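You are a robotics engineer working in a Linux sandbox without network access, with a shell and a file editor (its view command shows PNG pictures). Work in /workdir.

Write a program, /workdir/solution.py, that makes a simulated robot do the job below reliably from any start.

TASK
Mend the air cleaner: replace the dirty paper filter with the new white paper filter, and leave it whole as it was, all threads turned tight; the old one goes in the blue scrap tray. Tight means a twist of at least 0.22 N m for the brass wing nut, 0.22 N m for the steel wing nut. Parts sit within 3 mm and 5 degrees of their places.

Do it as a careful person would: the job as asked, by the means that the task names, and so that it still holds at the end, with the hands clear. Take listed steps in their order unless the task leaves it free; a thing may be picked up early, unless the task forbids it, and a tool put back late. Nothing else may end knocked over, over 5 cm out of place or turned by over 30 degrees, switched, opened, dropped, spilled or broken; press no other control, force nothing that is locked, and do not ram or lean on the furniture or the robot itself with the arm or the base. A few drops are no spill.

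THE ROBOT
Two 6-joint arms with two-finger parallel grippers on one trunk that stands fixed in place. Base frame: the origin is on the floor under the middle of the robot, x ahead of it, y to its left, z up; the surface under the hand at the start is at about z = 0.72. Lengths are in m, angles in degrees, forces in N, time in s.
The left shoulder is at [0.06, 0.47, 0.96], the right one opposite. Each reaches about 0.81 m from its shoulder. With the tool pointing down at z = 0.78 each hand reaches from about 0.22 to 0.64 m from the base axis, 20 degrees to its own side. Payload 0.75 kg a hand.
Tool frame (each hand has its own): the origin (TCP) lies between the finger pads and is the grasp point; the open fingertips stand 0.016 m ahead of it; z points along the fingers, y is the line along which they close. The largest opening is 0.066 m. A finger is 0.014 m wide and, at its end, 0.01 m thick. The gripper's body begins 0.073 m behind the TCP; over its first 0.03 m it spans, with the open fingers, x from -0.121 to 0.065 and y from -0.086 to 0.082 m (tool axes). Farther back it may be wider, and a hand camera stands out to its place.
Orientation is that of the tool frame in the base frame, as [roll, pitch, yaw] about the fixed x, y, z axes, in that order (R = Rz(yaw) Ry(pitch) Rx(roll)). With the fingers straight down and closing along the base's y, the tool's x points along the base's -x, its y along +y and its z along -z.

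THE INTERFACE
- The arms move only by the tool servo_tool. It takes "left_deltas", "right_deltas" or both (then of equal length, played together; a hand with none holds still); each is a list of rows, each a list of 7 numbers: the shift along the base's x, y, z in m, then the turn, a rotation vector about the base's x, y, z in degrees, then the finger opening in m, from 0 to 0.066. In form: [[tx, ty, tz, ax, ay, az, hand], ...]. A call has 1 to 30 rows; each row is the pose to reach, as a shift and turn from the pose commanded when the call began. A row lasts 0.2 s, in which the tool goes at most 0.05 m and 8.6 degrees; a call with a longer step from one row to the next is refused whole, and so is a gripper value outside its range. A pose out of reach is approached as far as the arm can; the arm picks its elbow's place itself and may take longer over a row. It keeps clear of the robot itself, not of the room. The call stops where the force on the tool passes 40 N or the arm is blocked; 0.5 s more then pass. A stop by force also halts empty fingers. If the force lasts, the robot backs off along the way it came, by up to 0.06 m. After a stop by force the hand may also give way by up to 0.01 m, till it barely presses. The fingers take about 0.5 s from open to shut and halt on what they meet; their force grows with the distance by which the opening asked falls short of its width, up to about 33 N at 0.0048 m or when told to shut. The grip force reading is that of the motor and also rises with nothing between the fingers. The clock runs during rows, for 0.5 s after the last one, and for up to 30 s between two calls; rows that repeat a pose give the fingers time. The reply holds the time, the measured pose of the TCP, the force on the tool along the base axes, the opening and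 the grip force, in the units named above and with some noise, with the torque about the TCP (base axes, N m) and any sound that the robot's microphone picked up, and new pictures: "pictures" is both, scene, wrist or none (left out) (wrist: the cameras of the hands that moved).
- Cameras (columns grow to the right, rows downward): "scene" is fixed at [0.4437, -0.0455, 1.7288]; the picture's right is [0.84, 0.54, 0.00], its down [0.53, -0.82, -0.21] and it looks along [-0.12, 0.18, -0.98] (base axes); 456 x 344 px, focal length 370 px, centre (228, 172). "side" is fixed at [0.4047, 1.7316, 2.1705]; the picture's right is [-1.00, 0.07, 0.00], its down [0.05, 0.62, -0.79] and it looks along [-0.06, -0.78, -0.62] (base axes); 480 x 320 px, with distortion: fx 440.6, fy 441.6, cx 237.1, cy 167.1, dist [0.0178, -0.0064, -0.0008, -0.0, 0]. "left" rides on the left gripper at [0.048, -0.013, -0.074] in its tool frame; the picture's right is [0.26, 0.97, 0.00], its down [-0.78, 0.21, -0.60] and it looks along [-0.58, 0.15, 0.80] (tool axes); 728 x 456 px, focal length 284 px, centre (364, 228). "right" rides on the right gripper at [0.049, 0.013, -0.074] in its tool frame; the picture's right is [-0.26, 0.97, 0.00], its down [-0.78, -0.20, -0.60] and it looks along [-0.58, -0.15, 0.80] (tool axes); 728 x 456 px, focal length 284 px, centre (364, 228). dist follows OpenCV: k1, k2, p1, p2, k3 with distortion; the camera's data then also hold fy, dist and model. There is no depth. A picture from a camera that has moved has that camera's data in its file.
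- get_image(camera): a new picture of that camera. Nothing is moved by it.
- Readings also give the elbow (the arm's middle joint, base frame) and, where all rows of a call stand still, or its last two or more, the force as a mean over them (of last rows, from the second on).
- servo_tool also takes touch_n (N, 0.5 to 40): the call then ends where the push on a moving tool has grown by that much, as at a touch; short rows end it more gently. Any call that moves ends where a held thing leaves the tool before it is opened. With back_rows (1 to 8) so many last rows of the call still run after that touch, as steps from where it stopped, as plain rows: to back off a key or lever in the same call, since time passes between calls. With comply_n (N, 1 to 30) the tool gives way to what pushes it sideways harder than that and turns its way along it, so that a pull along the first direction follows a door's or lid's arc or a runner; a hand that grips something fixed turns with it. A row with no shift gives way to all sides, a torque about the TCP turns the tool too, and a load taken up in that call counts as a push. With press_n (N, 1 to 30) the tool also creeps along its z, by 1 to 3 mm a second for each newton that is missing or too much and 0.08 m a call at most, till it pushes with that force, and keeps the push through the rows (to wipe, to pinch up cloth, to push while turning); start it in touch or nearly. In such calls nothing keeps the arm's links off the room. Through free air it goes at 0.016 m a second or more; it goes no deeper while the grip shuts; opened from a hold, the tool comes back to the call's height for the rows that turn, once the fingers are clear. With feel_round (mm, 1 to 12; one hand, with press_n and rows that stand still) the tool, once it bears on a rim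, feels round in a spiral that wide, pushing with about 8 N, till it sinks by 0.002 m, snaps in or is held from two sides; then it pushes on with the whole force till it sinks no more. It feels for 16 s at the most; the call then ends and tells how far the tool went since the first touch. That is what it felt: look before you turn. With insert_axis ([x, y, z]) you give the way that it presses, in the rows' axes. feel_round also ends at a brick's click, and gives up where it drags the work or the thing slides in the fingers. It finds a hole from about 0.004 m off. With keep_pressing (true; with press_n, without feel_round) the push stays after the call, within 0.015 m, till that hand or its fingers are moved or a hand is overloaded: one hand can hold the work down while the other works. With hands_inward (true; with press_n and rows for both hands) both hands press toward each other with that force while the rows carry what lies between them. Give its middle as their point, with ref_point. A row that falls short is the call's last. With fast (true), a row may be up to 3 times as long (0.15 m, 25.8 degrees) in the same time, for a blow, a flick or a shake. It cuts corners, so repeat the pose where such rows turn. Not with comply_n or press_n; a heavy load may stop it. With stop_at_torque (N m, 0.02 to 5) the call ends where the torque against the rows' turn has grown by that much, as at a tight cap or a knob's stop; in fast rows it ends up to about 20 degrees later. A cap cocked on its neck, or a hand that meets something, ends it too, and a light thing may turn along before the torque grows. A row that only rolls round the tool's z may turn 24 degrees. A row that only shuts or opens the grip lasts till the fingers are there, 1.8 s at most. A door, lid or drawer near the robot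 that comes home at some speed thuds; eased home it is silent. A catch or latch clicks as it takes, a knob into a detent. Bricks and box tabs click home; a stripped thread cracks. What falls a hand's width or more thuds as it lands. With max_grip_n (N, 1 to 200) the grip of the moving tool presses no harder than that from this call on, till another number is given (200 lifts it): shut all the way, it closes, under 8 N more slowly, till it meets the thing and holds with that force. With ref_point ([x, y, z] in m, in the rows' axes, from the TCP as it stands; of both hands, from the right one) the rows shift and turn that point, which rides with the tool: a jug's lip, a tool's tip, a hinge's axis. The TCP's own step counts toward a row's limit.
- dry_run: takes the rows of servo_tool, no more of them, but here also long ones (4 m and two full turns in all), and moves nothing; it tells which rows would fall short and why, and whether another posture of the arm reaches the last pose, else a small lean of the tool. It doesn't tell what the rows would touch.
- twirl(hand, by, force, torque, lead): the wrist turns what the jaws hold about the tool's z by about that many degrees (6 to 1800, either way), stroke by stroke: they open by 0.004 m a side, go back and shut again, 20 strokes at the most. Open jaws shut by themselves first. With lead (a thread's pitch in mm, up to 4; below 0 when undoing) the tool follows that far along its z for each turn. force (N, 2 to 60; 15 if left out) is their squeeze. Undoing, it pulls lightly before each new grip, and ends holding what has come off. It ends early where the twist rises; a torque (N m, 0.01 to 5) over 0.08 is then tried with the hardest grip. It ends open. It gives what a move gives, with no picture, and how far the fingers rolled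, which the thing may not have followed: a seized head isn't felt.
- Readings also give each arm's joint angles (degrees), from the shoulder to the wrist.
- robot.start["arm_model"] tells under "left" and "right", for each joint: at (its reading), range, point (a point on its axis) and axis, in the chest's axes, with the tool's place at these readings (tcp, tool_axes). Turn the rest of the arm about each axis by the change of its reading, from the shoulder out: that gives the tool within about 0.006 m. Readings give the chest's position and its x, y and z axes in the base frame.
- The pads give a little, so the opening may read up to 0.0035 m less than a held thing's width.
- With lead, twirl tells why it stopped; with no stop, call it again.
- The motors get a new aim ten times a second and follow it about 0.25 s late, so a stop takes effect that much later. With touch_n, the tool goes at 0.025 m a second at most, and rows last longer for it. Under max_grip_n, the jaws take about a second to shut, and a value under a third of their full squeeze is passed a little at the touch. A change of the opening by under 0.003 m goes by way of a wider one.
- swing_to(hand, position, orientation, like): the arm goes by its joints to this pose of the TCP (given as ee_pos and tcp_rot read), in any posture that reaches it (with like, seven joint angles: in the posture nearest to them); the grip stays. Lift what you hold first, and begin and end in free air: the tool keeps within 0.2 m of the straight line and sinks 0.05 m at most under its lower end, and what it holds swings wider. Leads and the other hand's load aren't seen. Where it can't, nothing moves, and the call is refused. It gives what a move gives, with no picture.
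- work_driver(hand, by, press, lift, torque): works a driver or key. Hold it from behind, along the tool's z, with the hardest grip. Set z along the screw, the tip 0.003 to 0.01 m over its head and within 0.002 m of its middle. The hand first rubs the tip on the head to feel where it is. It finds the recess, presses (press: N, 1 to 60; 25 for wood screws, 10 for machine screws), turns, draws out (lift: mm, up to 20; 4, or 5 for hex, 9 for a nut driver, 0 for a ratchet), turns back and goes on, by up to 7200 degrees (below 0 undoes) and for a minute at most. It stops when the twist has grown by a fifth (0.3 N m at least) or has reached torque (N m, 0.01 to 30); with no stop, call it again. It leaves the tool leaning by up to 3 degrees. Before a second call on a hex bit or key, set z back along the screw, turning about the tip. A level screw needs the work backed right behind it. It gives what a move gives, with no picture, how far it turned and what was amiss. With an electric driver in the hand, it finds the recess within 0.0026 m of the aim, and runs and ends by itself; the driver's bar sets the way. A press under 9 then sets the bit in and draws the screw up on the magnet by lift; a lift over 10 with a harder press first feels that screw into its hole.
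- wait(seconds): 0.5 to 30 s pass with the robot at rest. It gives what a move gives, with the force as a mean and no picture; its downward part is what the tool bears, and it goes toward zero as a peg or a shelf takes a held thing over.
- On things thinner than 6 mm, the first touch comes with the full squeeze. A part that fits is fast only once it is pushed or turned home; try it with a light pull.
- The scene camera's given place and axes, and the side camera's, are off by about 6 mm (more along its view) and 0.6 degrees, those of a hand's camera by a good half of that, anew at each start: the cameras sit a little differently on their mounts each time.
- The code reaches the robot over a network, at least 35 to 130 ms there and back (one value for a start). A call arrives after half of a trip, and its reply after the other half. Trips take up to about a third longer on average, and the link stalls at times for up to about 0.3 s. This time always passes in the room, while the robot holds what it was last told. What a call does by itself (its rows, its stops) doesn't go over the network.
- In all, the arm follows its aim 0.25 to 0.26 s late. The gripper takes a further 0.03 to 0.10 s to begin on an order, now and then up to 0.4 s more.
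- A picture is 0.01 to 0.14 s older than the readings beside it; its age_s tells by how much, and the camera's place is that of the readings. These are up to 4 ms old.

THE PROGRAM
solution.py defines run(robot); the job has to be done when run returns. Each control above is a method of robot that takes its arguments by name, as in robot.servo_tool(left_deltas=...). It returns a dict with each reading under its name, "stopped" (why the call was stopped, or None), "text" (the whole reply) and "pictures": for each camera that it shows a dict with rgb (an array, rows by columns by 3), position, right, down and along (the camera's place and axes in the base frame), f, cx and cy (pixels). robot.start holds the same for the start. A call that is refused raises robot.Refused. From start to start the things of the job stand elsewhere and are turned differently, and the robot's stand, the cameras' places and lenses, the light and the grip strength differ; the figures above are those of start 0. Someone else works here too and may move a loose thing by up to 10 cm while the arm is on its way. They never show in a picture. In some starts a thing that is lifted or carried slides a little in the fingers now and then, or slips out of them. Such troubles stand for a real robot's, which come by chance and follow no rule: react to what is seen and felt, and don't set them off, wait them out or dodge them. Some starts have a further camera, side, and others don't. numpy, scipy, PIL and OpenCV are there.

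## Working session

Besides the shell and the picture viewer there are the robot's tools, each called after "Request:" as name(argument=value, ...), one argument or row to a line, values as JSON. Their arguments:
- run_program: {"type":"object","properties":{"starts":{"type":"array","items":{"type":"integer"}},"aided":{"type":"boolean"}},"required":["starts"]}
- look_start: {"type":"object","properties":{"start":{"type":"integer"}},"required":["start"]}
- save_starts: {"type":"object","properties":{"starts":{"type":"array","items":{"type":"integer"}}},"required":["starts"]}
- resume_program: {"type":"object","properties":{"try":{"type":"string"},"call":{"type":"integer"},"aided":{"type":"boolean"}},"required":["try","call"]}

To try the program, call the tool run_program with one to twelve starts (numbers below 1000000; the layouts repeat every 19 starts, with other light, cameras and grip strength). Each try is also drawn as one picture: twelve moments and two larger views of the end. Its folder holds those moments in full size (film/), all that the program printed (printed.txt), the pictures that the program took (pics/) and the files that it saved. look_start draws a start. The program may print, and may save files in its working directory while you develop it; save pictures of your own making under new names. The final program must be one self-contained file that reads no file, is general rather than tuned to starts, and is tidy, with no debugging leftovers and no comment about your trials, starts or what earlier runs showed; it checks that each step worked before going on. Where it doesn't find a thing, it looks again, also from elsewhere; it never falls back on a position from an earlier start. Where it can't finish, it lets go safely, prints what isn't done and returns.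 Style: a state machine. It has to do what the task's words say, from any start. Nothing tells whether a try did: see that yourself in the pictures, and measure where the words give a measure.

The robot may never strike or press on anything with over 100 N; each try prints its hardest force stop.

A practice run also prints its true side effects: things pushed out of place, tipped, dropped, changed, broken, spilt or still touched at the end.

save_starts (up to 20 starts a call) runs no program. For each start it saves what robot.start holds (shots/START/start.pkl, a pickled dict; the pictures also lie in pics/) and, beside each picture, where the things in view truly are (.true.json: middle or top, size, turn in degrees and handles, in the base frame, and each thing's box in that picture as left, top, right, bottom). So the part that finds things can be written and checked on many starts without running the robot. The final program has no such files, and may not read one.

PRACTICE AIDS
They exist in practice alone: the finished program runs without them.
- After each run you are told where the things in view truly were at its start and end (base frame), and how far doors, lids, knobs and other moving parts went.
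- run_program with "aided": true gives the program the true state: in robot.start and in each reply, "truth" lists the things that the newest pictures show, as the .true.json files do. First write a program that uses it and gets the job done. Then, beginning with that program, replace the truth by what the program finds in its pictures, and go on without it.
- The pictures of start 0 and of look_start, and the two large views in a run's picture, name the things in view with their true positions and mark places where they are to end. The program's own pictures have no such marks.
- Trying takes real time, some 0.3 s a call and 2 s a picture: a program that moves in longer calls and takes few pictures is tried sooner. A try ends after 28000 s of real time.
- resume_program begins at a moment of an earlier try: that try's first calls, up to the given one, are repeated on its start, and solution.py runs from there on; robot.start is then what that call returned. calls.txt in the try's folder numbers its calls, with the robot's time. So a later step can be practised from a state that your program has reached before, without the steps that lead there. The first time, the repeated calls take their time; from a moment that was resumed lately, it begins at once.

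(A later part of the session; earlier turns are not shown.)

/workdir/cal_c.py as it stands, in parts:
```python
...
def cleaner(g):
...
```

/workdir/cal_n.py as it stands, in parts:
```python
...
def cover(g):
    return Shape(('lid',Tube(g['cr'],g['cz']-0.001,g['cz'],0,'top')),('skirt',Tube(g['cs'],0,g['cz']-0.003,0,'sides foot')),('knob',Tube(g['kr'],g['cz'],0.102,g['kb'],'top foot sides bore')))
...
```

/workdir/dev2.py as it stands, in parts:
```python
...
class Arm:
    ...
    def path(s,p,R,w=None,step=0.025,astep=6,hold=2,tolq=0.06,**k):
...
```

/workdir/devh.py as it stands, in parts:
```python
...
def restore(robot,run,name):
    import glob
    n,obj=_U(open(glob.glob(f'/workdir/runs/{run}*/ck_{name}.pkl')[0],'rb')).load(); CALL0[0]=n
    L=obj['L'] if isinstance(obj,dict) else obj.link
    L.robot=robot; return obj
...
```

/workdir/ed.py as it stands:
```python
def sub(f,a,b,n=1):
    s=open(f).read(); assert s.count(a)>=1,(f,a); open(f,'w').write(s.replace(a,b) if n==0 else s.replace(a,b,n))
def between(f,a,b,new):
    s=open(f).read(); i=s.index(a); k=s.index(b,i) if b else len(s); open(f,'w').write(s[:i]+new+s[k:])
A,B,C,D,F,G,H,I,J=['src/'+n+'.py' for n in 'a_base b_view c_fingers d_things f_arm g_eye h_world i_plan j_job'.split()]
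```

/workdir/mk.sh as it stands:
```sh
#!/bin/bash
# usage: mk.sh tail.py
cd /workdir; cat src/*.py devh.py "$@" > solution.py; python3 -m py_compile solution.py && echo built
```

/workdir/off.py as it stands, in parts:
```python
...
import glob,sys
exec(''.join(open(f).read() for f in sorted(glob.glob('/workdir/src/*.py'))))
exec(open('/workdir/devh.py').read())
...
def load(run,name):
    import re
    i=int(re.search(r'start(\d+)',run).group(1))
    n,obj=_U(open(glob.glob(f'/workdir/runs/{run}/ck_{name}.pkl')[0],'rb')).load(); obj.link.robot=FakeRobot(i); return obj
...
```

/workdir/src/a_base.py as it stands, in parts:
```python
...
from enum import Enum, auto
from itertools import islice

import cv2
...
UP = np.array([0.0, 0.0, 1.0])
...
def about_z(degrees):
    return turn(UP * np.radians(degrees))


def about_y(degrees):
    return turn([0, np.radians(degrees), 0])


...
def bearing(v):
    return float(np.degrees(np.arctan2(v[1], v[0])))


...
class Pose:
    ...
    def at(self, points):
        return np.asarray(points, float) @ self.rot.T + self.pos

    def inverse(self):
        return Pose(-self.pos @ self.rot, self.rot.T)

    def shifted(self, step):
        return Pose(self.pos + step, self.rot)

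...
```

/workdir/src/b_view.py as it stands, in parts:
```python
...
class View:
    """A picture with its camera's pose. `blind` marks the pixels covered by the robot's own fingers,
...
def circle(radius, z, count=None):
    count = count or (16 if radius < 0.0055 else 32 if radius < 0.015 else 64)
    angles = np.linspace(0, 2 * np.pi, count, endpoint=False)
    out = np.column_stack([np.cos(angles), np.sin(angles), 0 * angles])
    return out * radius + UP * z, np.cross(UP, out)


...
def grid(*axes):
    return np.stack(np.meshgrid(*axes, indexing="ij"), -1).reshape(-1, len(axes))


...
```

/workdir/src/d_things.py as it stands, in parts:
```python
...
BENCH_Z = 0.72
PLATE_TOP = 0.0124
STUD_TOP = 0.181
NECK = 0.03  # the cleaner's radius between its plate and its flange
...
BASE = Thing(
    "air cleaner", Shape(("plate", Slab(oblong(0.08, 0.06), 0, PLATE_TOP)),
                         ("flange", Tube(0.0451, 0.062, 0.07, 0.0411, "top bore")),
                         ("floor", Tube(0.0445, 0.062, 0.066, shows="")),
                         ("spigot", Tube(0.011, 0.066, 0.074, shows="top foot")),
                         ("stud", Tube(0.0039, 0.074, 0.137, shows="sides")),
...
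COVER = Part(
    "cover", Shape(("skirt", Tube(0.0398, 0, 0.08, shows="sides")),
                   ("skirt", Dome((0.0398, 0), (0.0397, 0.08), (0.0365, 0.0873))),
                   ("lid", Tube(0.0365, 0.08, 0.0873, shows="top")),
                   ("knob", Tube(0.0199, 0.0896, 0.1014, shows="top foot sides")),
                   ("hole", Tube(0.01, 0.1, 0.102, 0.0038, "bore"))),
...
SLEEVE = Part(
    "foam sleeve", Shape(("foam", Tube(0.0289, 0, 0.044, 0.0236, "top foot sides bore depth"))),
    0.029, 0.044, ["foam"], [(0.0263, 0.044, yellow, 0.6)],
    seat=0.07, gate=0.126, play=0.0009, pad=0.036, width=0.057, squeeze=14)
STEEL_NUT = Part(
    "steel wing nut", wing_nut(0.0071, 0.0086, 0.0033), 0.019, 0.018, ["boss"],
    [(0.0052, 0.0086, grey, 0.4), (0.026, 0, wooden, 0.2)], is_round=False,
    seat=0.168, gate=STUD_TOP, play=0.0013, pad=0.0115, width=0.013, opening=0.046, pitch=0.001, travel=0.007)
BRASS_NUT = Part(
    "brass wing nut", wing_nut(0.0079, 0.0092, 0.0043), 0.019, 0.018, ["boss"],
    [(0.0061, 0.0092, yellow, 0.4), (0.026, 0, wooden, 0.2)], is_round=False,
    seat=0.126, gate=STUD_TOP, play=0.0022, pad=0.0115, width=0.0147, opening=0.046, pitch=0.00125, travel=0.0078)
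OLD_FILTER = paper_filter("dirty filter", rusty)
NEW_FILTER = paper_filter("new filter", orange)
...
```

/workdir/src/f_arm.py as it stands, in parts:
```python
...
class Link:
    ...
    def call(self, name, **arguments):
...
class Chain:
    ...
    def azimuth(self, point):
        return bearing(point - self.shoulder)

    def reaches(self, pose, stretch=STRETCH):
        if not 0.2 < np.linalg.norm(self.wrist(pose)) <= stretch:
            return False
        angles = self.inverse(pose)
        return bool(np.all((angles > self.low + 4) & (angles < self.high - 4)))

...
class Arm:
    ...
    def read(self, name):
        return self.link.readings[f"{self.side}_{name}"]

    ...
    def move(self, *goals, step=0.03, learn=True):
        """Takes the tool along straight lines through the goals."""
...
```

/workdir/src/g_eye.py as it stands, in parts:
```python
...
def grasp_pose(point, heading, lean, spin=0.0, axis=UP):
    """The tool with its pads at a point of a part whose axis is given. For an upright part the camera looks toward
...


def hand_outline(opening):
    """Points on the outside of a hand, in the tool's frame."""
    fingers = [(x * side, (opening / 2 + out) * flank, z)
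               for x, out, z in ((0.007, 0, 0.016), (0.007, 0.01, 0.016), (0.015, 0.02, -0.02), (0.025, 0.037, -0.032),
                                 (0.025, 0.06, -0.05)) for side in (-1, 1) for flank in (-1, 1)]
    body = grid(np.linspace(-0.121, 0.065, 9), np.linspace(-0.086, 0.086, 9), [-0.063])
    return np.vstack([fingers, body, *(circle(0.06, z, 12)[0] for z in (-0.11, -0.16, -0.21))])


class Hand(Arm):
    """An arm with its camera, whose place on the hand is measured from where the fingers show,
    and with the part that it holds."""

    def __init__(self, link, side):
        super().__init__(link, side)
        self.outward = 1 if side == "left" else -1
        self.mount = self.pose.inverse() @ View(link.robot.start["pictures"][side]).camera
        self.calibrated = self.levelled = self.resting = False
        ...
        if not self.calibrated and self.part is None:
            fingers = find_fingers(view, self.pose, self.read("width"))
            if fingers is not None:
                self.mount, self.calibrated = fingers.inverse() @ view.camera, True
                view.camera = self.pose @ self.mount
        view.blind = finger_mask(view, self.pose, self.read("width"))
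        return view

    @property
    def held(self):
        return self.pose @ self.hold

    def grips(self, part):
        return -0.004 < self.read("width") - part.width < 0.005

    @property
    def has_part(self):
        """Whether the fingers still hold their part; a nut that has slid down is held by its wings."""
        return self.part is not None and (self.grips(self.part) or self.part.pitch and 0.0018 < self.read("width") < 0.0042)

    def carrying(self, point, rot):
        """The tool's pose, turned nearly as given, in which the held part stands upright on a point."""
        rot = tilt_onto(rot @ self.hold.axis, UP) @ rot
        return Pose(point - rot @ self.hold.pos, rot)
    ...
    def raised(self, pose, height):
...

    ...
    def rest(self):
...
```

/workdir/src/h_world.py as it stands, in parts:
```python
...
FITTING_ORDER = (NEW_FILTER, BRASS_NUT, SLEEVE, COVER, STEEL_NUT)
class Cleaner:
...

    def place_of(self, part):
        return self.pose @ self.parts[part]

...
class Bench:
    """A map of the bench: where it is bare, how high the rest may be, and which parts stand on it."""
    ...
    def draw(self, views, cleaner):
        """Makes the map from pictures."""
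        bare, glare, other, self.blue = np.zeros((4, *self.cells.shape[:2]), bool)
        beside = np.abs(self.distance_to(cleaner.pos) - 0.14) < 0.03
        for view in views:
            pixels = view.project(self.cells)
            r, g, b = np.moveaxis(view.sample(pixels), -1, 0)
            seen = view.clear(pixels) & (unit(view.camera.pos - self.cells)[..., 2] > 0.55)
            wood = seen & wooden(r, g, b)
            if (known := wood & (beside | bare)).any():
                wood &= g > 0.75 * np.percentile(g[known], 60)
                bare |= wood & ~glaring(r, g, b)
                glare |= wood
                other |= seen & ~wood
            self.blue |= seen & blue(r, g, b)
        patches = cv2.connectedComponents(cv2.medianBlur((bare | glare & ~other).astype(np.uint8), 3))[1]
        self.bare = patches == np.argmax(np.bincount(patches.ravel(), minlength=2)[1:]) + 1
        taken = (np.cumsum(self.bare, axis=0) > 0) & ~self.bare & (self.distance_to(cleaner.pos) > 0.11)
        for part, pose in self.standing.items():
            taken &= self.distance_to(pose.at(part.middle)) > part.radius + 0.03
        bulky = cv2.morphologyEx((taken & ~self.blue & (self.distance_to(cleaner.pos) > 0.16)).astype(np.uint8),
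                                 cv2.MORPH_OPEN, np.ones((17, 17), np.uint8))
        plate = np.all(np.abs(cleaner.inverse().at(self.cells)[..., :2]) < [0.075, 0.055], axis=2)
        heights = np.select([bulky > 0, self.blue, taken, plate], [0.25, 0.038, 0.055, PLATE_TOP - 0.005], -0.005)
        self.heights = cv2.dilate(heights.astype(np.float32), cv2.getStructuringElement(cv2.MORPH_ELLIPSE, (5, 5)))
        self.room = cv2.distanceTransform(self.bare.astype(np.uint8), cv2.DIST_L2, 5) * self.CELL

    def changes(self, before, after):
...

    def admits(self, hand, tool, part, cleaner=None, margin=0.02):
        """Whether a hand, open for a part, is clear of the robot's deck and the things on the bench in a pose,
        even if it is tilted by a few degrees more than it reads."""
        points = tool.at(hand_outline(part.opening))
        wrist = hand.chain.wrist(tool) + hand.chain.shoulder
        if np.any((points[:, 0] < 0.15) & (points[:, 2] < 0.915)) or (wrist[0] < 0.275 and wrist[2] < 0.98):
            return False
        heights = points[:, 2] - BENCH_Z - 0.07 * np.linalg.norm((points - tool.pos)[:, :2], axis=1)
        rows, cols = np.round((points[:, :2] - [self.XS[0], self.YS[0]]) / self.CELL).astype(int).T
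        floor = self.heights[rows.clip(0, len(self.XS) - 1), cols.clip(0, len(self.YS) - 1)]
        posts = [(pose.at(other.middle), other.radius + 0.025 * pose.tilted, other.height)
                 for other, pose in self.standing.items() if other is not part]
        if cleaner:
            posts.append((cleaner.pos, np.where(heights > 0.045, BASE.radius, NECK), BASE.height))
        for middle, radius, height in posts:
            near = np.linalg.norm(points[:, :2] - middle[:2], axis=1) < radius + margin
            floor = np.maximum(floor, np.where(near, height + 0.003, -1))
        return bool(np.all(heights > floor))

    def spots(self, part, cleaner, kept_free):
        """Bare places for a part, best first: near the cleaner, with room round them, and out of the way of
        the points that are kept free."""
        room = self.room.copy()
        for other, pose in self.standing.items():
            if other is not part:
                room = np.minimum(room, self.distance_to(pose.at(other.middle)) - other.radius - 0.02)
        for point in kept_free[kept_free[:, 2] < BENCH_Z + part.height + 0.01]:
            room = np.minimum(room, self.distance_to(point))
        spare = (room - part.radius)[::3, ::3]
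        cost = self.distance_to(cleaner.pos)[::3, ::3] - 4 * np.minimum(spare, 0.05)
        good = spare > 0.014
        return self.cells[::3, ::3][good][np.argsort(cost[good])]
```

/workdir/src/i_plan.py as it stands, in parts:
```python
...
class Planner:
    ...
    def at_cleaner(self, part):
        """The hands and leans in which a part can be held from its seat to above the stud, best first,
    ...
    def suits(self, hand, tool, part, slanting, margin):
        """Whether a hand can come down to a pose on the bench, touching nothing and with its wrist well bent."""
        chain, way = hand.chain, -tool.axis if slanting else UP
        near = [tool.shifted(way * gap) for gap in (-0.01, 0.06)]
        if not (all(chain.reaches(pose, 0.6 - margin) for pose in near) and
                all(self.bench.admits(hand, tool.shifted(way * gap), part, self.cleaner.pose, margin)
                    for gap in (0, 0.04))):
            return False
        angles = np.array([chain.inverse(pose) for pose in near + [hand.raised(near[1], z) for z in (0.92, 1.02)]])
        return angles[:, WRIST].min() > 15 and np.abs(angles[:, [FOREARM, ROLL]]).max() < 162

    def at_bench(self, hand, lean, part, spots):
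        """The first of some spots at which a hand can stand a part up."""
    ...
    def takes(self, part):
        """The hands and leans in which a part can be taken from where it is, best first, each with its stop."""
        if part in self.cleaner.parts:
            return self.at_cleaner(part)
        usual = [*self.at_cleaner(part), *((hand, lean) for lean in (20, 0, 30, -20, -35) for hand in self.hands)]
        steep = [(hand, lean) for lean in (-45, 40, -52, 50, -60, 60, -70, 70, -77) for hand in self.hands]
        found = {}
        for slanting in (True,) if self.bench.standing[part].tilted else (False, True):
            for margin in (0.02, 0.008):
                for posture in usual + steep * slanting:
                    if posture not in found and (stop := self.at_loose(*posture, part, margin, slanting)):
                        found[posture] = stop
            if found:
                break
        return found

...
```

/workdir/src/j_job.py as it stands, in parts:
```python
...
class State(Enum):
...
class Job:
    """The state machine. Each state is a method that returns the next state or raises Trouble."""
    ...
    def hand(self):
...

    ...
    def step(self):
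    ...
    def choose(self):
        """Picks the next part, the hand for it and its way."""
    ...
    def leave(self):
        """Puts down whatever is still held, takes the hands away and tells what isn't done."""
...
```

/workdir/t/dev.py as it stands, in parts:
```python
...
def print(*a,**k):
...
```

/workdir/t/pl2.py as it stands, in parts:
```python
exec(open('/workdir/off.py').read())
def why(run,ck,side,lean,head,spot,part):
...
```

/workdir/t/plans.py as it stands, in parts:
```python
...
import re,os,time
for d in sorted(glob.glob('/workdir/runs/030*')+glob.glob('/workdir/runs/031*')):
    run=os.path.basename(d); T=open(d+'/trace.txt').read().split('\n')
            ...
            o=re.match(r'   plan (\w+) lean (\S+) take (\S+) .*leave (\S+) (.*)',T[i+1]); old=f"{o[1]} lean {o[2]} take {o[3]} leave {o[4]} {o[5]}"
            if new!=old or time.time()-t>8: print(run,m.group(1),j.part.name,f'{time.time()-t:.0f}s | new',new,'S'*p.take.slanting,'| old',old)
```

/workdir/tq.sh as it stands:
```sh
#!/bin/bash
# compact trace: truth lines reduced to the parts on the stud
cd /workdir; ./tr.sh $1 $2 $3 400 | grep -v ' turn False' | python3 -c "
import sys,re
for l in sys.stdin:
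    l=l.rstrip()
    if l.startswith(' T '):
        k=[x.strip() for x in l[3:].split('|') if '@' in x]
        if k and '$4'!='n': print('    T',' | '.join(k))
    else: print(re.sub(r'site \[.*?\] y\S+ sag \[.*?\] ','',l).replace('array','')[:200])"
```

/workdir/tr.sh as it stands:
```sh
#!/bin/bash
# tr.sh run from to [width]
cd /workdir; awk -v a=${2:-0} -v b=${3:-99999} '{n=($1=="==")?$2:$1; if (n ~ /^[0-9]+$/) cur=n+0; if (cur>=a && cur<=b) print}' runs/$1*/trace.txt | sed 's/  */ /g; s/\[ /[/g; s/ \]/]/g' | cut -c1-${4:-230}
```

```bash
cd /workdir && cat > /tmp/e4.py <<'EOF'
import sys; sys.path.insert(0,'/workdir')
from ed import *
sub(I,'.max() < 162','.max() < 166')
sub(H,'''        taken = (np.cumsum(self.bare''','''        self.reckon_heights(cleaner)
        self.room = cv2.distanceTransform(self.bare.astype(np.uint8), cv2.DIST_L2, 5) * self.CELL

    def reckon_heights(self, cleaner):
        taken = (np.cumsum(self.bare''')
sub(H,'''(5, 5)))
        self.room = cv2.distanceTransform(self.bare.astype(np.uint8), cv2.DIST_L2, 5) * self.CELL
''','''(5, 5)))
''')
EOF
python3 /tmp/e4.py; cat > t/cover.py <<'EOF'
exec(open('/workdir/off.py').read())
import re,os,time,random
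rng=random.Random(int(sys.argv[2])); kind=sys.argv[1]
cks=[]
for d in sorted(glob.glob('/workdir/runs/030*')+glob.glob('/workdir/runs/031*')):
    run=os.path.basename(d); fs=sorted(glob.glob(d+'/ck_*_CHOOSE.pkl'),key=lambda f:int(f.split('ck_')[1].split('_')[0]))
    for f in fs[1:3]: cks.append((run,os.path.basename(f)[3:-4]))
part={'c':COVER,'s':SLEEVE,'f':NEW_FILTER,'n':BRASS_NUT}[kind]; res=Counter(); t00=time.time()
while time.time()-t00<float(sys.argv[3]):
    run,ck=rng.choice(cks); j=load(run,ck); c=j.cleaner.pose
    j.cleaner.parts={}; j.finished={OLD_FILTER}|set(FITTING_ORDER[:FITTING_ORDER.index(part)]); j.part=part; j.bench.standing.pop(part,None)
    if kind=='n':
        a=rng.uniform(0,360); r=rng.uniform(0.05,0.065); p=c.pos+r*about_z(a)[:,0]; 
        if np.any(np.abs(c.inverse().at(p)[:2])>[0.075,0.055]): continue
        pose=Pose([*p[:2],BENCH_Z+PLATE_TOP],about_z(rng.uniform(0,360)))
    else:
        a=rng.uniform(0,360); r=rng.uniform(0.11,0.28); p=c.pos+r*about_z(a)[:,0]
        i,k=np.round((p[:2]-[Bench.XS[0],Bench.YS[0]])/0.005).astype(int)
        if i<0 or j.bench.room[i,k]<part.radius+0.012 or any(np.linalg.norm(P.pos[:2]-p[:2])<o.radius+0.06 for o,P in j.bench.standing.items()): continue
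        rot=about_z(rng.uniform(0,360))@about_y(96 if kind=='f' else 90); pose=Pose(np.array([*p[:2],BENCH_Z+(0.026 if kind=='f' else part.radius)])-rot@part.middle,rot)
    j.bench.standing[part]=pose; j.bench.reckon_heights(c); j.surveyed=True; t=time.time()
    try: j.choose(); P=j.plan; o=f"{P.hand.side} lean {P.lean} {'direct' if P.leave.spot is None else 'round'} {'S'*P.take.slanting}"; res['ok']+=1
    except Trouble: o=f'NONE takes {len(j.planner.takes(part))}'; res['none']+=1
    print(run[4:],c.pos[:2].round(2),'at',p[:2].round(2),f'a {a:.0f} r {r:.3f} ax',round(bearing(pose.axis) if kind!='n' else pose.yaw),o,f'{time.time()-t:.0f}s')
print(res)
EOF
(python3 t/cover.py c 1 100 > tmp/c1.txt; python3 t/cover.py s 1 100 > tmp/c2.txt) & (python3 t/cover.py f 1 100 > tmp/c3.txt; python3 t/cover.py n 1 100 > tmp/c4.txt); wait; for i in 1 2 3 4; do echo; head -12 tmp/c$i.txt | grep -v NONE; grep NONE tmp/c$i.txt | head -14; tail -1 tmp/c$i.txt; done
```

```text
start43 [0.35 0.15] at [0.61 0.16] a 3 r 0.260 ax -113 left lean -70 round S 2s
start42 [0.36 0.05] at [ 0.55 -0.02] a 338 r 0.204 ax 124 left lean 60 round S 3s
start39 [0.26 0.16] at [0.45 0.27] a 31 r 0.223 ax 39 left lean 40 direct S 0s
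start43 [0.35 0.15] at [0.43 0.41] a 74 r 0.271 ax 173 left lean -70 round S 2s
start53 [0.46 0.1 ] at [0.6  0.12] a 10 r 0.149 ax 64 left lean -60 round S 2s
start53 [0.46 0.1 ] at [0.52 0.24] a 66 r 0.159 ax 60 left lean 35 direct S 0s
start53 [0.46 0.1 ] at [0.63 0.23] a 36 r 0.217 ax -99 NONE takes 0 2s
start38 [0.41 0.05] at [0.53 0.16] a 44 r 0.167 ax -100 NONE takes 0 3s
start43 [0.36 0.15] at [0.52 0.08] a 337 r 0.182 ax -61 NONE takes 0 2s
start33 [ 0.45 -0.05] at [0.38 0.14] a 109 r 0.210 ax -42 NONE takes 0 2s
start36 [ 0.41 -0.  ] at [0.67 0.05] a 12 r 0.270 ax 25 NONE takes 0 3s
start33 [ 0.45 -0.05] at [0.45 0.1 ] a 93 r 0.153 ax -97 NONE takes 0 2s
start33 [ 0.46 -0.05] at [ 0.58 -0.28] a 298 r 0.258 ax -79 NONE takes 4 3s
start42 [0.36 0.05] at [0.3  0.19] a 113 r 0.145 ax 114 NONE takes 0 3s
start25 [ 0.41 -0.05] at [ 0.68 -0.03] a 4 r 0.277 ax 106 NONE takes 0 2s
start28 [0.41 0.15] at [0.64 0.01] a 329 r 0.275 ax -11 NONE takes 0 2s
start43 [0.35 0.15] at [0.48 0.01] a 312 r 0.190 ax 128 NONE takes 0 3s
start43 [0.35 0.15] at [ 0.48 -0.05] a 303 r 0.237 ax -112 NONE takes 0 2s
start53 [0.46 0.1 ] at [ 0.68 -0.05] a 326 r 0.266 ax 99 NONE takes 0 3s
start53 [0.46 0.1 ] at [0.66 0.05] a 346 r 0.207 ax 63 NONE takes 0 2s
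Counter({'ok': 26, 'none': 18})

start43 [0.35 0.15] at [0.43 0.41] a 74 r 0.271 ax 173 left lean -60 round S 8s
start33 [ 0.45 -0.05] at [0.55 0.01] a 34 r 0.115 ax -59 NONE takes 0 5s
start44 [ 0.41 -0.05] at [ 0.66 -0.14] a 340 r 0.263 ax 11 NONE takes 0 4s
start53 [0.46 0.1 ] at [0.63 0.23] a 36 r 0.217 ax -99 NONE takes 0 2s
start38 [0.41 0.05] at [0.53 0.16] a 44 r 0.167 ax -100 NONE takes 0 4s
start43 [0.36 0.15] at [0.52 0.08] a 337 r 0.182 ax -61 NONE takes 0 4s
start33 [ 0.45 -0.05] at [0.38 0.14] a 109 r 0.210 ax -42 NONE takes 0 5s
start42 [0.36 0.05] at [0.58 0.12] a 16 r 0.230 ax -6 NONE takes 0 5s
start53 [0.46 0.1 ] at [0.6  0.12] a 10 r 0.149 ax 64 NONE takes 2 3s
start36 [ 0.41 -0.  ] at [0.67 0.05] a 12 r 0.270 ax 25 NONE takes 0 3s
start36 [ 0.41 -0.  ] at [0.41 0.13] a 90 r 0.129 ax -135 NONE takes 0 3s
start33 [ 0.45 -0.05] at [0.45 0.1 ] a 93 r 0.153 ax -97 NONE takes 0 4s
start33 [ 0.45 -0.05] at [ 0.63 -0.09] a 348 r 0.183 ax -9 NONE takes 0 4s
start36 [ 0.41 -0.  ] at [0.54 0.01] a 6 r 0.135 ax -101 NONE takes 0 4s
start44 [ 0.41 -0.05] at [ 0.52 -0.3 ] a 295 r 0.274 ax -155 NONE takes 1 4s
Counter({'none': 22, 'ok': 2})

start43 [0.35 0.15] at [0.43 0.41] a 74 r 0.271 ax 173 left lean -70 round S 6s
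start53 [0.46 0.1 ] at [0.6  0.12] a 10 r 0.149 ax 64 left lean -77 round S 2s
start33 [ 0.45 -0.05] at [0.55 0.01] a 34 r 0.115 ax -59 NONE takes 0 3s
start44 [ 0.41 -0.05] at [ 0.66 -0.14] a 340 r 0.263 ax 11 NONE takes 0 3s
start53 [0.46 0.1 ] at [0.63 0.23] a 36 r 0.217 ax -99 NONE takes 0 2s
start38 [0.41 0.05] at [0.53 0.16] a 44 r 0.167 ax -100 NONE takes 0 3s
start43 [0.36 0.15] at [0.52 0.08] a 337 r 0.182 ax -61 NONE takes 0 3s
start33 [ 0.45 -0.05] at [0.38 0.14] a 109 r 0.210 ax -42 NONE takes 0 3s
start42 [0.36 0.05] at [0.58 0.12] a 16 r 0.230 ax -6 NONE takes 0 5s
start36 [ 0.41 -0.  ] at [0.67 0.05] a 12 r 0.270 ax 25 NONE takes 0 2s
start36 [ 0.41 -0.  ] at [0.41 0.13] a 90 r 0.129 ax -135 NONE takes 0 3s
start39 [0.26 0.16] at [0.22 0.29] a 105 r 0.138 ax 92 NONE takes 0 2s
start33 [ 0.45 -0.05] at [ 0.63 -0.09] a 348 r 0.183 ax -9 NONE takes 0 3s
start36 [ 0.41 -0.  ] at [0.54 0.01] a 6 r 0.135 ax -101 NONE takes 0 3s
start44 [ 0.41 -0.05] at [ 0.52 -0.3 ] a 295 r 0.274 ax -155 NONE takes 0 3s
start33 [ 0.46 -0.05] at [ 0.58 -0.28] a 298 r 0.258 ax -79 NONE takes 1 4s
Counter({'none': 21, 'ok': 5})

start28 [0.41 0.15] at [0.4  0.21] a 92 r 0.057 ax 162 NONE takes 0 6s
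start53 [0.46 0.1 ] at [0.42 0.14] a 137 r 0.053 ax 176 NONE takes 0 5s
start40 [0.3  0.09] at [0.25 0.12] a 156 r 0.061 ax 1 NONE takes 0 7s
start42 [0.36 0.05] at [0.35 0.12] a 96 r 0.062 ax -147 NONE takes 0 8s
start28 [0.4  0.15] at [0.45 0.12] a 325 r 0.050 ax 9 NONE takes 0 7s
start43 [0.36 0.15] at [0.37 0.2 ] a 80 r 0.057 ax 178 NONE takes 0 6s
start36 [ 0.41 -0.  ] at [0.37 0.04] a 124 r 0.060 ax -86 NONE takes 0 5s
start38 [0.41 0.05] at [0.46 0.02] a 334 r 0.056 ax -30 NONE takes 0 4s
start53 [0.46 0.1 ] at [0.51 0.13] a 36 r 0.059 ax -99 NONE takes 0 5s
start38 [0.41 0.05] at [0.45 0.09] a 44 r 0.055 ax -100 NONE takes 0 6s
start43 [0.36 0.15] at [0.41 0.12] a 337 r 0.056 ax -61 NONE takes 0 5s
start33 [ 0.45 -0.05] at [0.43 0.  ] a 109 r 0.059 ax -42 NONE takes 1 3s
start43 [0.36 0.15] at [0.31 0.19] a 142 r 0.063 ax 173 NONE takes 0 5s
start40 [0.3  0.09] at [0.26 0.12] a 149 r 0.053 ax -162 NONE takes 0 7s
Counter({'none': 17})
```

```bash
cd /workdir && cat > /tmp/e5.py <<'EOF'
import sys; sys.path.insert(0,'/workdir')
from ed import *
between(G,'def hand_outline','class Hand','''@cache
def hand_outline(opening, snug=False):
    """Points on the outside of a hand, in the tool's frame. Its body is a cross; unless the outline is to be snug,
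    the corners are filled in."""
    fingers = [(x * side, (opening / 2 + out) * flank, z)
               for x, out, z in ((0.007, 0, 0.016), (0.007, 0.01, 0.016), (0.011, 0, -0.002), (0.015, 0.02, -0.02),
                                 (0.025, 0.004, -0.03), (0.025, 0.037, -0.032), (0.025, 0.06, -0.05))
               for side in (-1, 1) for flank in (-1, 1)]
    body = grid([-0.121, -0.1, -0.08, -0.06, -0.04, -0.02, 0, 0.02, 0.04, 0.065], np.linspace(-0.086, 0.086, 9), [-0.068])
    if snug:
        body = body[np.abs(body[:, :2]).min(1) < 0.045]
    return np.vstack([fingers, body, *(circle(0.055, z, 12)[0] for z in (-0.11, -0.16, -0.21))])


''')
sub(A,"from itertools import islice\n","from functools import cache\nfrom itertools import islice\n")
between(H,'    def admits(self','    def spots(self','''    def admits(self, hand, tool, part, posts=(), margin=0.02):
        """Whether a hand, open for a part, is clear of the robot's deck, the things on the bench and some further
        posts (middle, radius, low, high), even if it is tilted by a few degrees more than it reads."""
        points = tool.at(hand_outline(part.opening, margin < 0.02))
        wrist = hand.chain.wrist(tool) + hand.chain.shoulder
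        if np.any((points[:, 0] < 0.15) & (points[:, 2] < 0.915)) or (wrist[0] < 0.275 and wrist[2] < 0.98):
            return False
        heights = points[:, 2] - BENCH_Z - 0.06 * np.linalg.norm((points - tool.pos)[:, :2], axis=1)
        rows, cols = np.round((points[:, :2] - [self.XS[0], self.YS[0]]) / self.CELL).astype(int).T
        if np.any(heights < self.heights[rows.clip(0, len(self.XS) - 1), cols.clip(0, len(self.YS) - 1)]):
            return False
        others = [(pose.at(other.middle), other.radius + 0.025 * pose.tilted, 0, other.height)
                  for other, pose in self.standing.items() if other is not part]
        return not any(np.any((np.linalg.norm(points[:, :2] - middle[:2], axis=1) < radius + margin) &
                              (heights > low - 0.015) & (heights < high + 0.008))
                       for middle, radius, low, high in [*others, *posts])

''')
sub(H,'''    def place_of(self, part):''','''    @property
    def posts(self):
        """The room that the cleaner takes, as upright cylinders: (middle, radius, low, high)."""
        sizes = [(NECK, 0, 0.062), (BASE.radius, 0.062, 0.07), (0.012, 0.07, STUD_TOP)]
        sizes += [(part.radius, pose.pos[2], pose.pos[2] + part.height) for part, pose in self.parts.items()]
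        return [(self.pose.pos, *size) for size in sizes]

    def place_of(self, part):''')
between(I,'        if not (all(chain.reaches(pose, 0.6 - margin)','        angles = np.array','''        posts = self.cleaner.posts if slanting else [(self.cleaner.pose.pos, BASE.radius, 0, STUD_TOP)]
        if not (all(chain.reaches(pose, 0.6 - margin) for pose in near) and
                all(self.bench.admits(hand, tool.shifted(way * gap), part, posts, margin) for gap in (0, 0.04))):
            return False
''')
sub(I,"for lean in (-45, 40, -52, 50, -60, 60, -70, 70, -77)","for lean in (35, 25, -45, 40, -52, 50, -60, 60, -70, 70, -77)")
sub('t/cover.py',"j.cleaner.parts={}; ","j.cleaner.parts={p:Pose(UP*p.seat) for p in FITTING_ORDER[:FITTING_ORDER.index(part)]}; ")
sub('t/cover.py',"'n':BRASS_NUT}","'n':BRASS_NUT,'m':STEEL_NUT}")
sub('t/cover.py',"kind=='n'","kind in 'nm'")
sub('t/cover.py',"kind!='n'","kind not in 'nm'")
sub('t/cover.py',"        a=rng.uniform(0,360); r=rng.uniform(0.11,0.28); p=c.pos+r*about_z(a)[:,0]\n","""        j.bench.reckon_heights(c); sp=j.bench.spots(part,c,np.zeros((0,3)))
        st=next((s for po in j.planner.at_cleaner(part) if (s:=j.planner.at_bench(*po,part,sp))),None)
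        if not st: continue
        p=st.spot+[rng.gauss(0,.06),rng.gauss(0,.06),0]; a=bearing(p-c.pos); r=np.linalg.norm(p-c.pos)
""")
EOF
python3 /tmp/e5.py; (python3 t/cover.py c 1 100 > tmp/c1.txt; python3 t/cover.py s 1 100 > tmp/c2.txt) & (python3 t/cover.py f 1 100 > tmp/c3.txt; python3 t/cover.py n 1 100 > tmp/c4.txt); wait; for i in 1 2 3 4; do echo; head -12 tmp/c$i.txt | grep -v NONE; grep NONE tmp/c$i.txt | head -12; tail -1 tmp/c$i.txt; done
```

```text
start28 [0.41 0.15] at [0.53 0.35] a 58 r 0.238 ax 162 left lean 60 round S 2s
start53 [0.46 0.1 ] at [0.58 0.22] a 44 r 0.171 ax 176 left lean -70 round S 2s
start25 [ 0.41 -0.05] at [ 0.59 -0.2 ] a -39 r 0.243 ax -71 right lean 60 round S 2s
start40 [0.3 0.1] at [ 0.5  -0.07] a -40 r 0.257 ax -129 right lean 40 direct S 1s
start39 [0.26 0.16] at [0.54 0.15] a -2 r 0.283 ax -180 left lean 40 direct S 1s
start39 [0.26 0.16] at [0.49 0.3 ] a 31 r 0.270 ax 39 left lean 50 round S 1s
start38 [0.41 0.05] at [ 0.52 -0.06] a -46 r 0.156 ax -146 right lean 60 round S 3s
start25 [ 0.41 -0.05] at [ 0.7  -0.14] a -19 r 0.306 ax 3 NONE takes 0 2s
start36 [ 0.41 -0.  ] at [ 0.56 -0.26] a -59 r 0.296 ax -26 NONE takes 0 2s
start33 [ 0.46 -0.05] at [ 0.53 -0.36] a -77 r 0.319 ax 107 NONE takes 2 3s
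start42 [0.36 0.05] at [0.52 0.15] a 30 r 0.182 ax -148 NONE takes 0 2s
start40 [0.3  0.09] at [0.41 0.03] a -30 r 0.129 ax -162 NONE takes 0 3s
start25 [ 0.41 -0.05] at [ 0.62 -0.23] a -41 r 0.281 ax -50 NONE takes 0 3s
start43 [0.36 0.15] at [0.53 0.17] a 7 r 0.177 ax -158 NONE takes 0 3s
start39 [0.26 0.16] at [0.41 0.25] a 31 r 0.180 ax -166 NONE takes 0 2s
start53 [0.46 0.1 ] at [0.65 0.26] a 41 r 0.248 ax -50 NONE takes 0 3s
start28 [0.41 0.15] at [0.54 0.29] a 45 r 0.194 ax 5 NONE takes 0 3s
start33 [ 0.46 -0.05] at [ 0.55 -0.36] a -74 r 0.326 ax 106 NONE takes 0 4s
start25 [ 0.41 -0.05] at [ 0.62 -0.1 ] a -13 r 0.219 ax 13 NONE takes 0 4s
Counter({'ok': 24, 'none': 17})

start42 [0.36 0.05] at [0.59 0.16] a 25 r 0.258 ax 150 left lean 35 direct S 1s
start40 [0.3  0.09] at [0.4 0.3] a 65 r 0.228 ax -162 left lean -60 round S 6s
start39 [0.26 0.16] at [0.48 0.06] a -25 r 0.240 ax 39 left lean -60 round S 7s
start28 [0.41 0.15] at [0.53 0.34] a 56 r 0.225 ax 162 NONE takes 2 4s
start53 [0.46 0.1 ] at [0.58 0.19] a 36 r 0.151 ax 176 NONE takes 2 4s
start25 [ 0.41 -0.05] at [ 0.58 -0.2 ] a -42 r 0.231 ax -71 NONE takes 5 5s
start25 [ 0.41 -0.05] at [ 0.68 -0.14] a -19 r 0.291 ax 3 NONE takes 0 5s
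start42 [0.36 0.05] at [0.56 0.19] a 34 r 0.239 ax -116 NONE takes 0 4s
start43 [0.35 0.15] at [0.56 0.03] a -30 r 0.238 ax -133 NONE takes 1 6s
start38 [0.41 0.05] at [0.59 0.15] a 30 r 0.210 ax -100 NONE takes 1 4s
start43 [0.36 0.15] at [0.55 0.03] a -31 r 0.224 ax -61 NONE takes 0 3s
start42 [0.36 0.05] at [0.65 0.15] a 17 r 0.306 ax -148 NONE takes 3 5s
start33 [ 0.46 -0.05] at [ 0.6  -0.24] a -54 r 0.234 ax 176 NONE takes 5 5s
start33 [ 0.46 -0.05] at [ 0.68 -0.19] a -33 r 0.262 ax 4 NONE takes 0 3s
start43 [0.35 0.15] at [ 0.46 -0.02] a -58 r 0.200 ax 138 NONE takes 0 8s
Counter({'none': 15, 'ok': 4})

start53 [0.46 0.1 ] at [0.58 0.19] a 36 r 0.151 ax 176 left lean -77 round S 2s
start39 [0.26 0.16] at [0.48 0.06] a -25 r 0.240 ax 39 left lean -70 round S 3s
start28 [0.41 0.15] at [0.53 0.34] a 56 r 0.225 ax 162 NONE takes 1 3s
start25 [ 0.41 -0.05] at [ 0.58 -0.2 ] a -42 r 0.231 ax -71 NONE takes 1 3s
start25 [ 0.41 -0.05] at [ 0.68 -0.14] a -19 r 0.291 ax 3 NONE takes 0 3s
start36 [ 0.41 -0.  ] at [ 0.56 -0.23] a -56 r 0.270 ax -26 NONE takes 0 3s
start53 [0.46 0.1 ] at [0.68 0.21] a 27 r 0.247 ax -99 NONE takes 0 2s
start38 [0.41 0.05] at [0.59 0.15] a 30 r 0.210 ax -100 NONE takes 0 3s
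start43 [0.36 0.15] at [0.55 0.21] a 19 r 0.203 ax -61 NONE takes 0 2s
start40 [0.3  0.09] at [0.41 0.04] a -24 r 0.122 ax -162 NONE takes 0 3s
start33 [ 0.46 -0.05] at [ 0.6  -0.24] a -54 r 0.234 ax 176 NONE takes 2 4s
start33 [ 0.46 -0.05] at [ 0.68 -0.19] a -33 r 0.262 ax 4 NONE takes 0 3s
start43 [0.35 0.15] at [ 0.46 -0.02] a -58 r 0.200 ax 138 NONE takes 0 7s
start43 [0.36 0.15] at [0.52 0.17] a 8 r 0.162 ax -158 NONE takes 0 3s
Counter({'none': 20, 'ok': 9})

start36 [ 0.41 -0.  ] at [0.37 0.04] a 124 r 0.060 ax -86 left lean -45 round S 3s
start38 [0.41 0.05] at [0.45 0.09] a 44 r 0.055 ax -100 left lean -45 round S 3s
start28 [0.41 0.15] at [0.4  0.21] a 92 r 0.057 ax 162 NONE takes 0 7s
start53 [0.46 0.1 ] at [0.42 0.14] a 137 r 0.053 ax 176 NONE takes 1 7s
start40 [0.3  0.09] at [0.25 0.12] a 156 r 0.061 ax 1 NONE takes 0 6s
start42 [0.36 0.05] at [0.35 0.12] a 96 r 0.062 ax -147 NONE takes 1 5s
start28 [0.4  0.15] at [0.45 0.12] a 325 r 0.050 ax 9 NONE takes 0 6s
start43 [0.36 0.15] at [0.37 0.2 ] a 80 r 0.057 ax 178 NONE takes 0 5s
start38 [0.41 0.05] at [0.46 0.02] a 334 r 0.056 ax -30 NONE takes 0 3s
start53 [0.46 0.1 ] at [0.51 0.13] a 36 r 0.059 ax -99 NONE takes 0 3s
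start43 [0.36 0.15] at [0.41 0.12] a 337 r 0.056 ax -61 NONE takes 0 5s
start33 [ 0.45 -0.05] at [0.43 0.  ] a 109 r 0.059 ax -42 NONE takes 6 3s
start43 [0.36 0.15] at [0.31 0.19] a 142 r 0.063 ax 173 NONE takes 0 5s
start40 [0.3  0.09] at [0.26 0.12] a 149 r 0.053 ax -162 NONE takes 0 5s
Counter({'none': 17, 'ok': 3})
```

```bash
cd /workdir && cat > t/ref.py <<'EOF'
def run(robot):
    job=Job(robot)
    for h in job.hands: h.rest()
    pickle.dump(job.link.call("get_image", camera="scene")["pictures"]["scene"],open('ref.pkl','wb'))
EOF
cat > res.sh <<'EOF'
#!/bin/bash
# res.sh run ckname [stop-expression] : build a resuming solution
cd /workdir; st=${1##*_}
cat > /tmp/res_tail.py <<EOT
def run(robot):
    import glob
    job=restore(robot,'$1','$2')
    if not hasattr(job,'first_scene'):
        job.first_scene=View(pickle.load(open(glob.glob('/workdir/runs/*_$st/ref.pkl')[0],'rb'))); job.first_scene.camera=job.first_scene.camera.shifted(job.scene_shift)
        job.bench.reckon_heights(job.cleaner.pose)
    part=job.part
    ${4:-pass}
    while job.state is not State.END and not (${3:-False}): job.step()
EOT
./mk.sh t/dev.py /tmp/res_tail.py
EOF
chmod +x res.sh; ./mk.sh t/dev.py t/ref.py
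```

```text
built
```

Request:
run_program(
  starts=[38,39,40,42,43,44,53],
  aided=true,
)

```text
start 38: the program ran to its end; ended at 4 s after 3 calls; force stops 0; side effects: none; picture: runs/032_start38/film.png
truly, at the start (base frame, m): white paper filter middle [0.397, 0.321, 0.75], turned -51.0 degrees; air cleaner cover middle [0.405, 0.05, 0.837], turned -90.0 degrees; steel wing nut middle [0.405, 0.05, 0.897], turned -90.0 degrees; scrap top [0.4, -0.15, 0.724], turned -90.0 degrees; blue scrap tray middle [0.4, -0.15, 0.735], turned -90.0 degrees; air cleaner base middle [0.405, 0.05, 0.81], turned -90.0 degrees
truly, at the end (base frame, m): white paper filter middle [0.397, 0.321, 0.75], turned -51.0 degrees; air cleaner cover middle [0.405, 0.05, 0.837], turned -90.0 degrees; steel wing nut middle [0.405, 0.05, 0.897], turned -90.0 degrees; scrap top [0.4, -0.15, 0.724], turned -90.0 degrees; microfibre cloth middle [0.44, -0.471, 0.723]

start 39: the program ran to its end; ended at 4 s after 3 calls; force stops 0; side effects: none; picture: runs/032_start39/film.png
truly, at the start (base frame, m): white paper filter middle [0.279, 0.331, 0.75], turned -74.0 degrees; air cleaner cover middle [0.255, 0.15, 0.837], turned -90.0 degrees; steel wing nut middle [0.255, 0.15, 0.897], turned -90.0 degrees; scrap top [0.25, -0.05, 0.724], turned -90.0 degrees; blue scrap tray middle [0.25, -0.05, 0.735], turned -90.0 degrees; air cleaner base middle [0.255, 0.15, 0.81], turned -90.0 degrees; torch middle [0.495, -0.18, 0.742], turned -90.0 degrees
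truly, at the end (base frame, m): white paper filter middle [0.279, 0.331, 0.75], turned -74.0 degrees; air cleaner cover middle [0.255, 0.15, 0.837], turned -90.0 degrees; steel wing nut middle [0.255, 0.15, 0.897], turned -90.0 degrees; scrap top [0.25, -0.05, 0.724], turned -90.0 degrees; microfibre cloth middle [0.29, -0.371, 0.723]; tape measure middle [0.56, -0.59, 0.753], turned -80.0 degrees; nut driver middle [0.54, -0.4, 0.735], turned -92.0 degrees

start 40: the program ran to its end; ended at 4 s after 3 calls; force stops 0; side effects: none; picture: runs/032_start40/film.png
truly, at the start (base frame, m): white paper filter middle [0.438, 0.137, 0.75], turned 160.0 degrees; air cleaner cover middle [0.305, 0.1, 0.837], turned -90.0 degrees; steel wing nut middle [0.305, 0.1, 0.897], turned -90.0 degrees; scrap top [0.3, -0.1, 0.724], turned -90.0 degrees; blue scrap tray middle [0.3, -0.1, 0.735], turned -90.0 degrees; air cleaner base middle [0.305, 0.1, 0.81], turned -90.0 degrees; torch middle [0.545, -0.23, 0.742], turned -90.0 degrees
truly, at the end (base frame, m): white paper filter middle [0.438, 0.137, 0.75], turned 160.0 degrees; air cleaner cover middle [0.305, 0.1, 0.837], turned -90.0 degrees; steel wing nut middle [0.305, 0.1, 0.897], turned -90.0 degrees; scrap top [0.3, -0.1, 0.724], turned -90.0 degrees; microfibre cloth middle [0.34, -0.421, 0.723]; nut driver middle [0.59, -0.45, 0.735], turned -92.0 degrees

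start 42: the program ran to its end; ended at 5 s after 3 calls; force stops 0; side effects: none; picture: runs/032_start42/film.png
truly, at the start (base frame, m): white paper filter middle [0.35, 0.269, 0.75], turned -111.0 degrees; air cleaner cover middle [0.355, 0.05, 0.837], turned -90.0 degrees; steel wing nut middle [0.355, 0.05, 0.897], turned -90.0 degrees; scrap top [0.35, -0.15, 0.724], turned -90.0 degrees; air cleaner base middle [0.355, 0.05, 0.81], turned -90.0 degrees; blue scrap tray middle [0.35, -0.15, 0.735], turned -90.0 degrees
truly, at the end (base frame, m): white paper filter middle [0.35, 0.269, 0.75], turned -111.0 degrees; air cleaner cover middle [0.355, 0.05, 0.837], turned -90.0 degrees; steel wing nut middle [0.355, 0.05, 0.897], turned -90.0 degrees; scrap top [0.35, -0.15, 0.724], turned -90.0 degrees; microfibre cloth middle [0.39, -0.471, 0.723]

start 43: the program ran to its end; ended at 4 s after 3 calls; force stops 0; side effects: none; picture: runs/032_start43/film.png
truly, at the start (base frame, m): white paper filter middle [0.347, 0.319, 0.75], turned 40.0 degrees; air cleaner cover middle [0.355, 0.15, 0.837], turned -90.0 degrees; steel wing nut middle [0.355, 0.15, 0.897], turned -90.0 degrees; scrap top [0.35, -0.05, 0.724], turned -90.0 degrees; blue scrap tray middle [0.35, -0.05, 0.735], turned -90.0 degrees; air cleaner base middle [0.355, 0.15, 0.81], turned -90.0 degrees
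truly, at the end (base frame, m): white paper filter middle [0.347, 0.319, 0.75], turned 40.0 degrees; air cleaner cover middle [0.355, 0.15, 0.837], turned -90.0 degrees; steel wing nut middle [0.355, 0.15, 0.897], turned -90.0 degrees; scrap top [0.35, -0.05, 0.724], turned -90.0 degrees; microfibre cloth middle [0.391, -0.371, 0.723]

start 44: the program ran to its end; ended at 5 s after 3 calls; force stops 0; side effects: none; picture: runs/032_start44/film.png
truly, at the start (base frame, m): white paper filter middle [0.361, 0.213, 0.75], turned -24.0 degrees; air cleaner cover middle [0.405, -0.05, 0.837], turned -90.0 degrees; steel wing nut middle [0.405, -0.05, 0.897], turned -90.0 degrees; scrap top [0.4, -0.25, 0.724], turned -90.0 degrees; blue scrap tray middle [0.4, -0.25, 0.735], turned -90.0 degrees; air cleaner base middle [0.405, -0.05, 0.81], turned -90.0 degrees; torch middle [0.645, -0.38, 0.742], turned -90.0 degrees
truly, at the end (base frame, m): white paper filter middle [0.361, 0.213, 0.75], turned -24.0 degrees; air cleaner cover middle [0.405, -0.05, 0.837], turned -90.0 degrees; steel wing nut middle [0.405, -0.05, 0.897], turned -90.0 degrees; scrap top [0.4, -0.25, 0.724], turned -90.0 degrees; microfibre cloth middle [0.44, -0.571, 0.723]

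start 53: the program ran to its end; ended at 5 s after 3 calls; force stops 0; side effects: none; picture: runs/032_start53/film.png
truly, at the start (base frame, m): white paper filter middle [0.438, 0.326, 0.75], turned 83.0 degrees; air cleaner cover middle [0.455, 0.1, 0.837], turned -90.0 degrees; steel wing nut middle [0.455, 0.1, 0.897], turned -90.0 degrees; scrap top [0.45, -0.1, 0.724], turned -90.0 degrees; blue scrap tray middle [0.45, -0.1, 0.735], turned -90.0 degrees; air cleaner base middle [0.455, 0.1, 0.81], turned -90.0 degrees
truly, at the end (base frame, m): white paper filter middle [0.438, 0.326, 0.75], turned 83.0 degrees; air cleaner cover middle [0.455, 0.1, 0.837], turned -90.0 degrees; steel wing nut middle [0.455, 0.1, 0.897], turned -90.0 degrees; scrap top [0.45, -0.1, 0.724], turned -90.0 degrees; microfibre cloth middle [0.491, -0.421, 0.723]
```

```bash
cd /workdir && ./res.sh 031_start42 103_RECOVER "COVER in job.finished" "job.finished={OLD_FILTER,NEW_FILTER,BRASS_NUT,SLEEVE}"
```

```text
built
```

Request:
resume_program(
  try="031_start42",
  call=103,
  aided=true,
)

```text
start 42: the program crashed; ended at 225 s after 5 calls; force stops 0; side effects: none; picture: runs/033_start42/film.png
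truly, at the start (base frame, m): white paper filter middle [0.35, 0.269, 0.75], turned -111.0 degrees; air cleaner cover middle [0.355, 0.05, 0.837], turned -90.0 degrees; steel wing nut middle [0.355, 0.05, 0.897], turned -90.0 degrees; scrap top [0.35, -0.15, 0.724], turned -90.0 degrees; air cleaner base middle [0.355, 0.05, 0.81], turned -90.0 degrees; blue scrap tray middle [0.35, -0.15, 0.735], turned -90.0 degrees
truly, at the end (base frame, m): white paper filter middle [0.35, 0.269, 0.75], turned -111.0 degrees; yellow foam sleeve middle [0.357, 0.047, 0.812], turned -90.0 degrees; brass wing nut middle [0.355, 0.049, 0.855], turned -90.0 degrees; air cleaner cover middle [0.44, 0.231, 0.76], turned 147.0 degrees; steel wing nut middle [0.442, 0.079, 0.729], turned 139.0 degrees; dirty paper filter middle [0.355, 0.049, 0.816], turned -90.0 degrees; scrap top [0.35, -0.15, 0.724], turned -90.0 degrees; microfibre cloth middle [0.39, -0.471, 0.723]
Traceback (most recent call last):
  File "solution.py", line 2035, in run
    while job.state is not State.END and not (COVER in job.finished): job.step()
                                                                      ~~~~~~~~^^
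  File "solution.py", line 2017, in _step2
    was=self.state; _step(self)
                    ~~~~~^^^^^^
  File "solution.py", line 1434, in step
    self.state = getattr(self, self.state.name.lower())()
                 ~~~~~~~~~~~~~~~~~~~~~~~~~~~~~~~~~~~~~~^^
  File "solution.py", line 1462, in survey
    hand.go(hand.chain.eased(grasp_pose(point, 0, 0)))
    ~~~~~~~^^^^^^^^^^^^^^^^^^^^^^^^^^^^^^^^^^^^^^^^^^^
  File "solution.py", line 1049, in go
    up, over = ([self.raised(pose, height)] * (pose.pos[2] < height - 0.005) for pose in (self.pose, goal))
    ^^^^^^^^
  File "solution.py", line 1049, in <genexpr>
    up, over = ([self.raised(pose, height)] * (pose.pos[2] < height - 0.005) for pose in (self.pose, goal))
                ~~~~~~~~~~~~~~~~~~~~~~~~~~~~^~~~~~~~~~~~~~~~~~~~~~~~~~~~~~~~
TypeError: can't multiply sequence by non-int of type 'numpy.bool'
```

```bash
cd /workdir; ls runs | tail -1; ./tq.sh 033 0 9999 n | head -90
```

```text
033_start42
== 103 RECOVER cover sim 219 real 306
 105 grip (0.066,) w 0.066 f 0.1
== 106 SURVEY cover sim 222 real 309
```

```bash
cd /workdir && cat > /tmp/e6.py <<'EOF'
import sys; sys.path.insert(0,'/workdir')
from ed import *
between(G,'        down = grasp_pose((self','    def rest(self):','''        way = [self.pose] if self.pose.pos[2] < height - 0.005 else []
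        if swing > 60:
            way.append(grasp_pose((self.pose.pos + goal.pos) / 2, self.chain.azimuth(goal.pos), 0))
        if goal.pos[2] < height - 0.005:
            way.append(goal)
        return self.move(*(self.raised(pose, height) for pose in way), goal)

''')
EOF
python3 /tmp/e6.py; ./res.sh 031_start42 103_RECOVER "COVER in job.finished" "job.finished={OLD_FILTER,NEW_FILTER,BRASS_NUT,SLEEVE}"
```

```text
built
```

Request:
resume_program(
  try="031_start42",
  call=103,
  aided=true,
)

```text
start 42: the program ran to its end; ended at 389 s after 95 calls; force stops 0; side effects: none; picture: runs/034_start42/film.png
truly, at the start (base frame, m): white paper filter middle [0.35, 0.269, 0.75], turned -111.0 degrees; air cleaner cover middle [0.355, 0.05, 0.837], turned -90.0 degrees; steel wing nut middle [0.355, 0.05, 0.897], turned -90.0 degrees; scrap top [0.35, -0.15, 0.724], turned -90.0 degrees; air cleaner base middle [0.355, 0.05, 0.81], turned -90.0 degrees; blue scrap tray middle [0.35, -0.15, 0.735], turned -90.0 degrees
truly, at the end (base frame, m): white paper filter middle [0.35, 0.269, 0.75], turned -111.0 degrees; yellow foam sleeve middle [0.357, 0.047, 0.812], turned -90.0 degrees; brass wing nut middle [0.355, 0.049, 0.855], turned -90.0 degrees; air cleaner cover middle [0.44, 0.231, 0.76], turned 147.0 degrees; steel wing nut middle [0.442, 0.079, 0.729], turned 139.0 degrees; dirty paper filter middle [0.355, 0.049, 0.816], turned -90.0 degrees; scrap top [0.35, -0.15, 0.724], turned -90.0 degrees; microfibre cloth middle [0.39, -0.471, 0.723]
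116 GRASP: the cleaner is not where it was
130 SURVEY: the cleaner is not where it was
143 SURVEY: the cleaner is not where it was
156 SURVEY: the cleaner is not where it was
169 SURVEY: the cleaner is not where it was
182 SURVEY: the cleaner is not where it was
195 SURVEY: the cleaner is not where it was
198 not done: cover, steel wing nut
```

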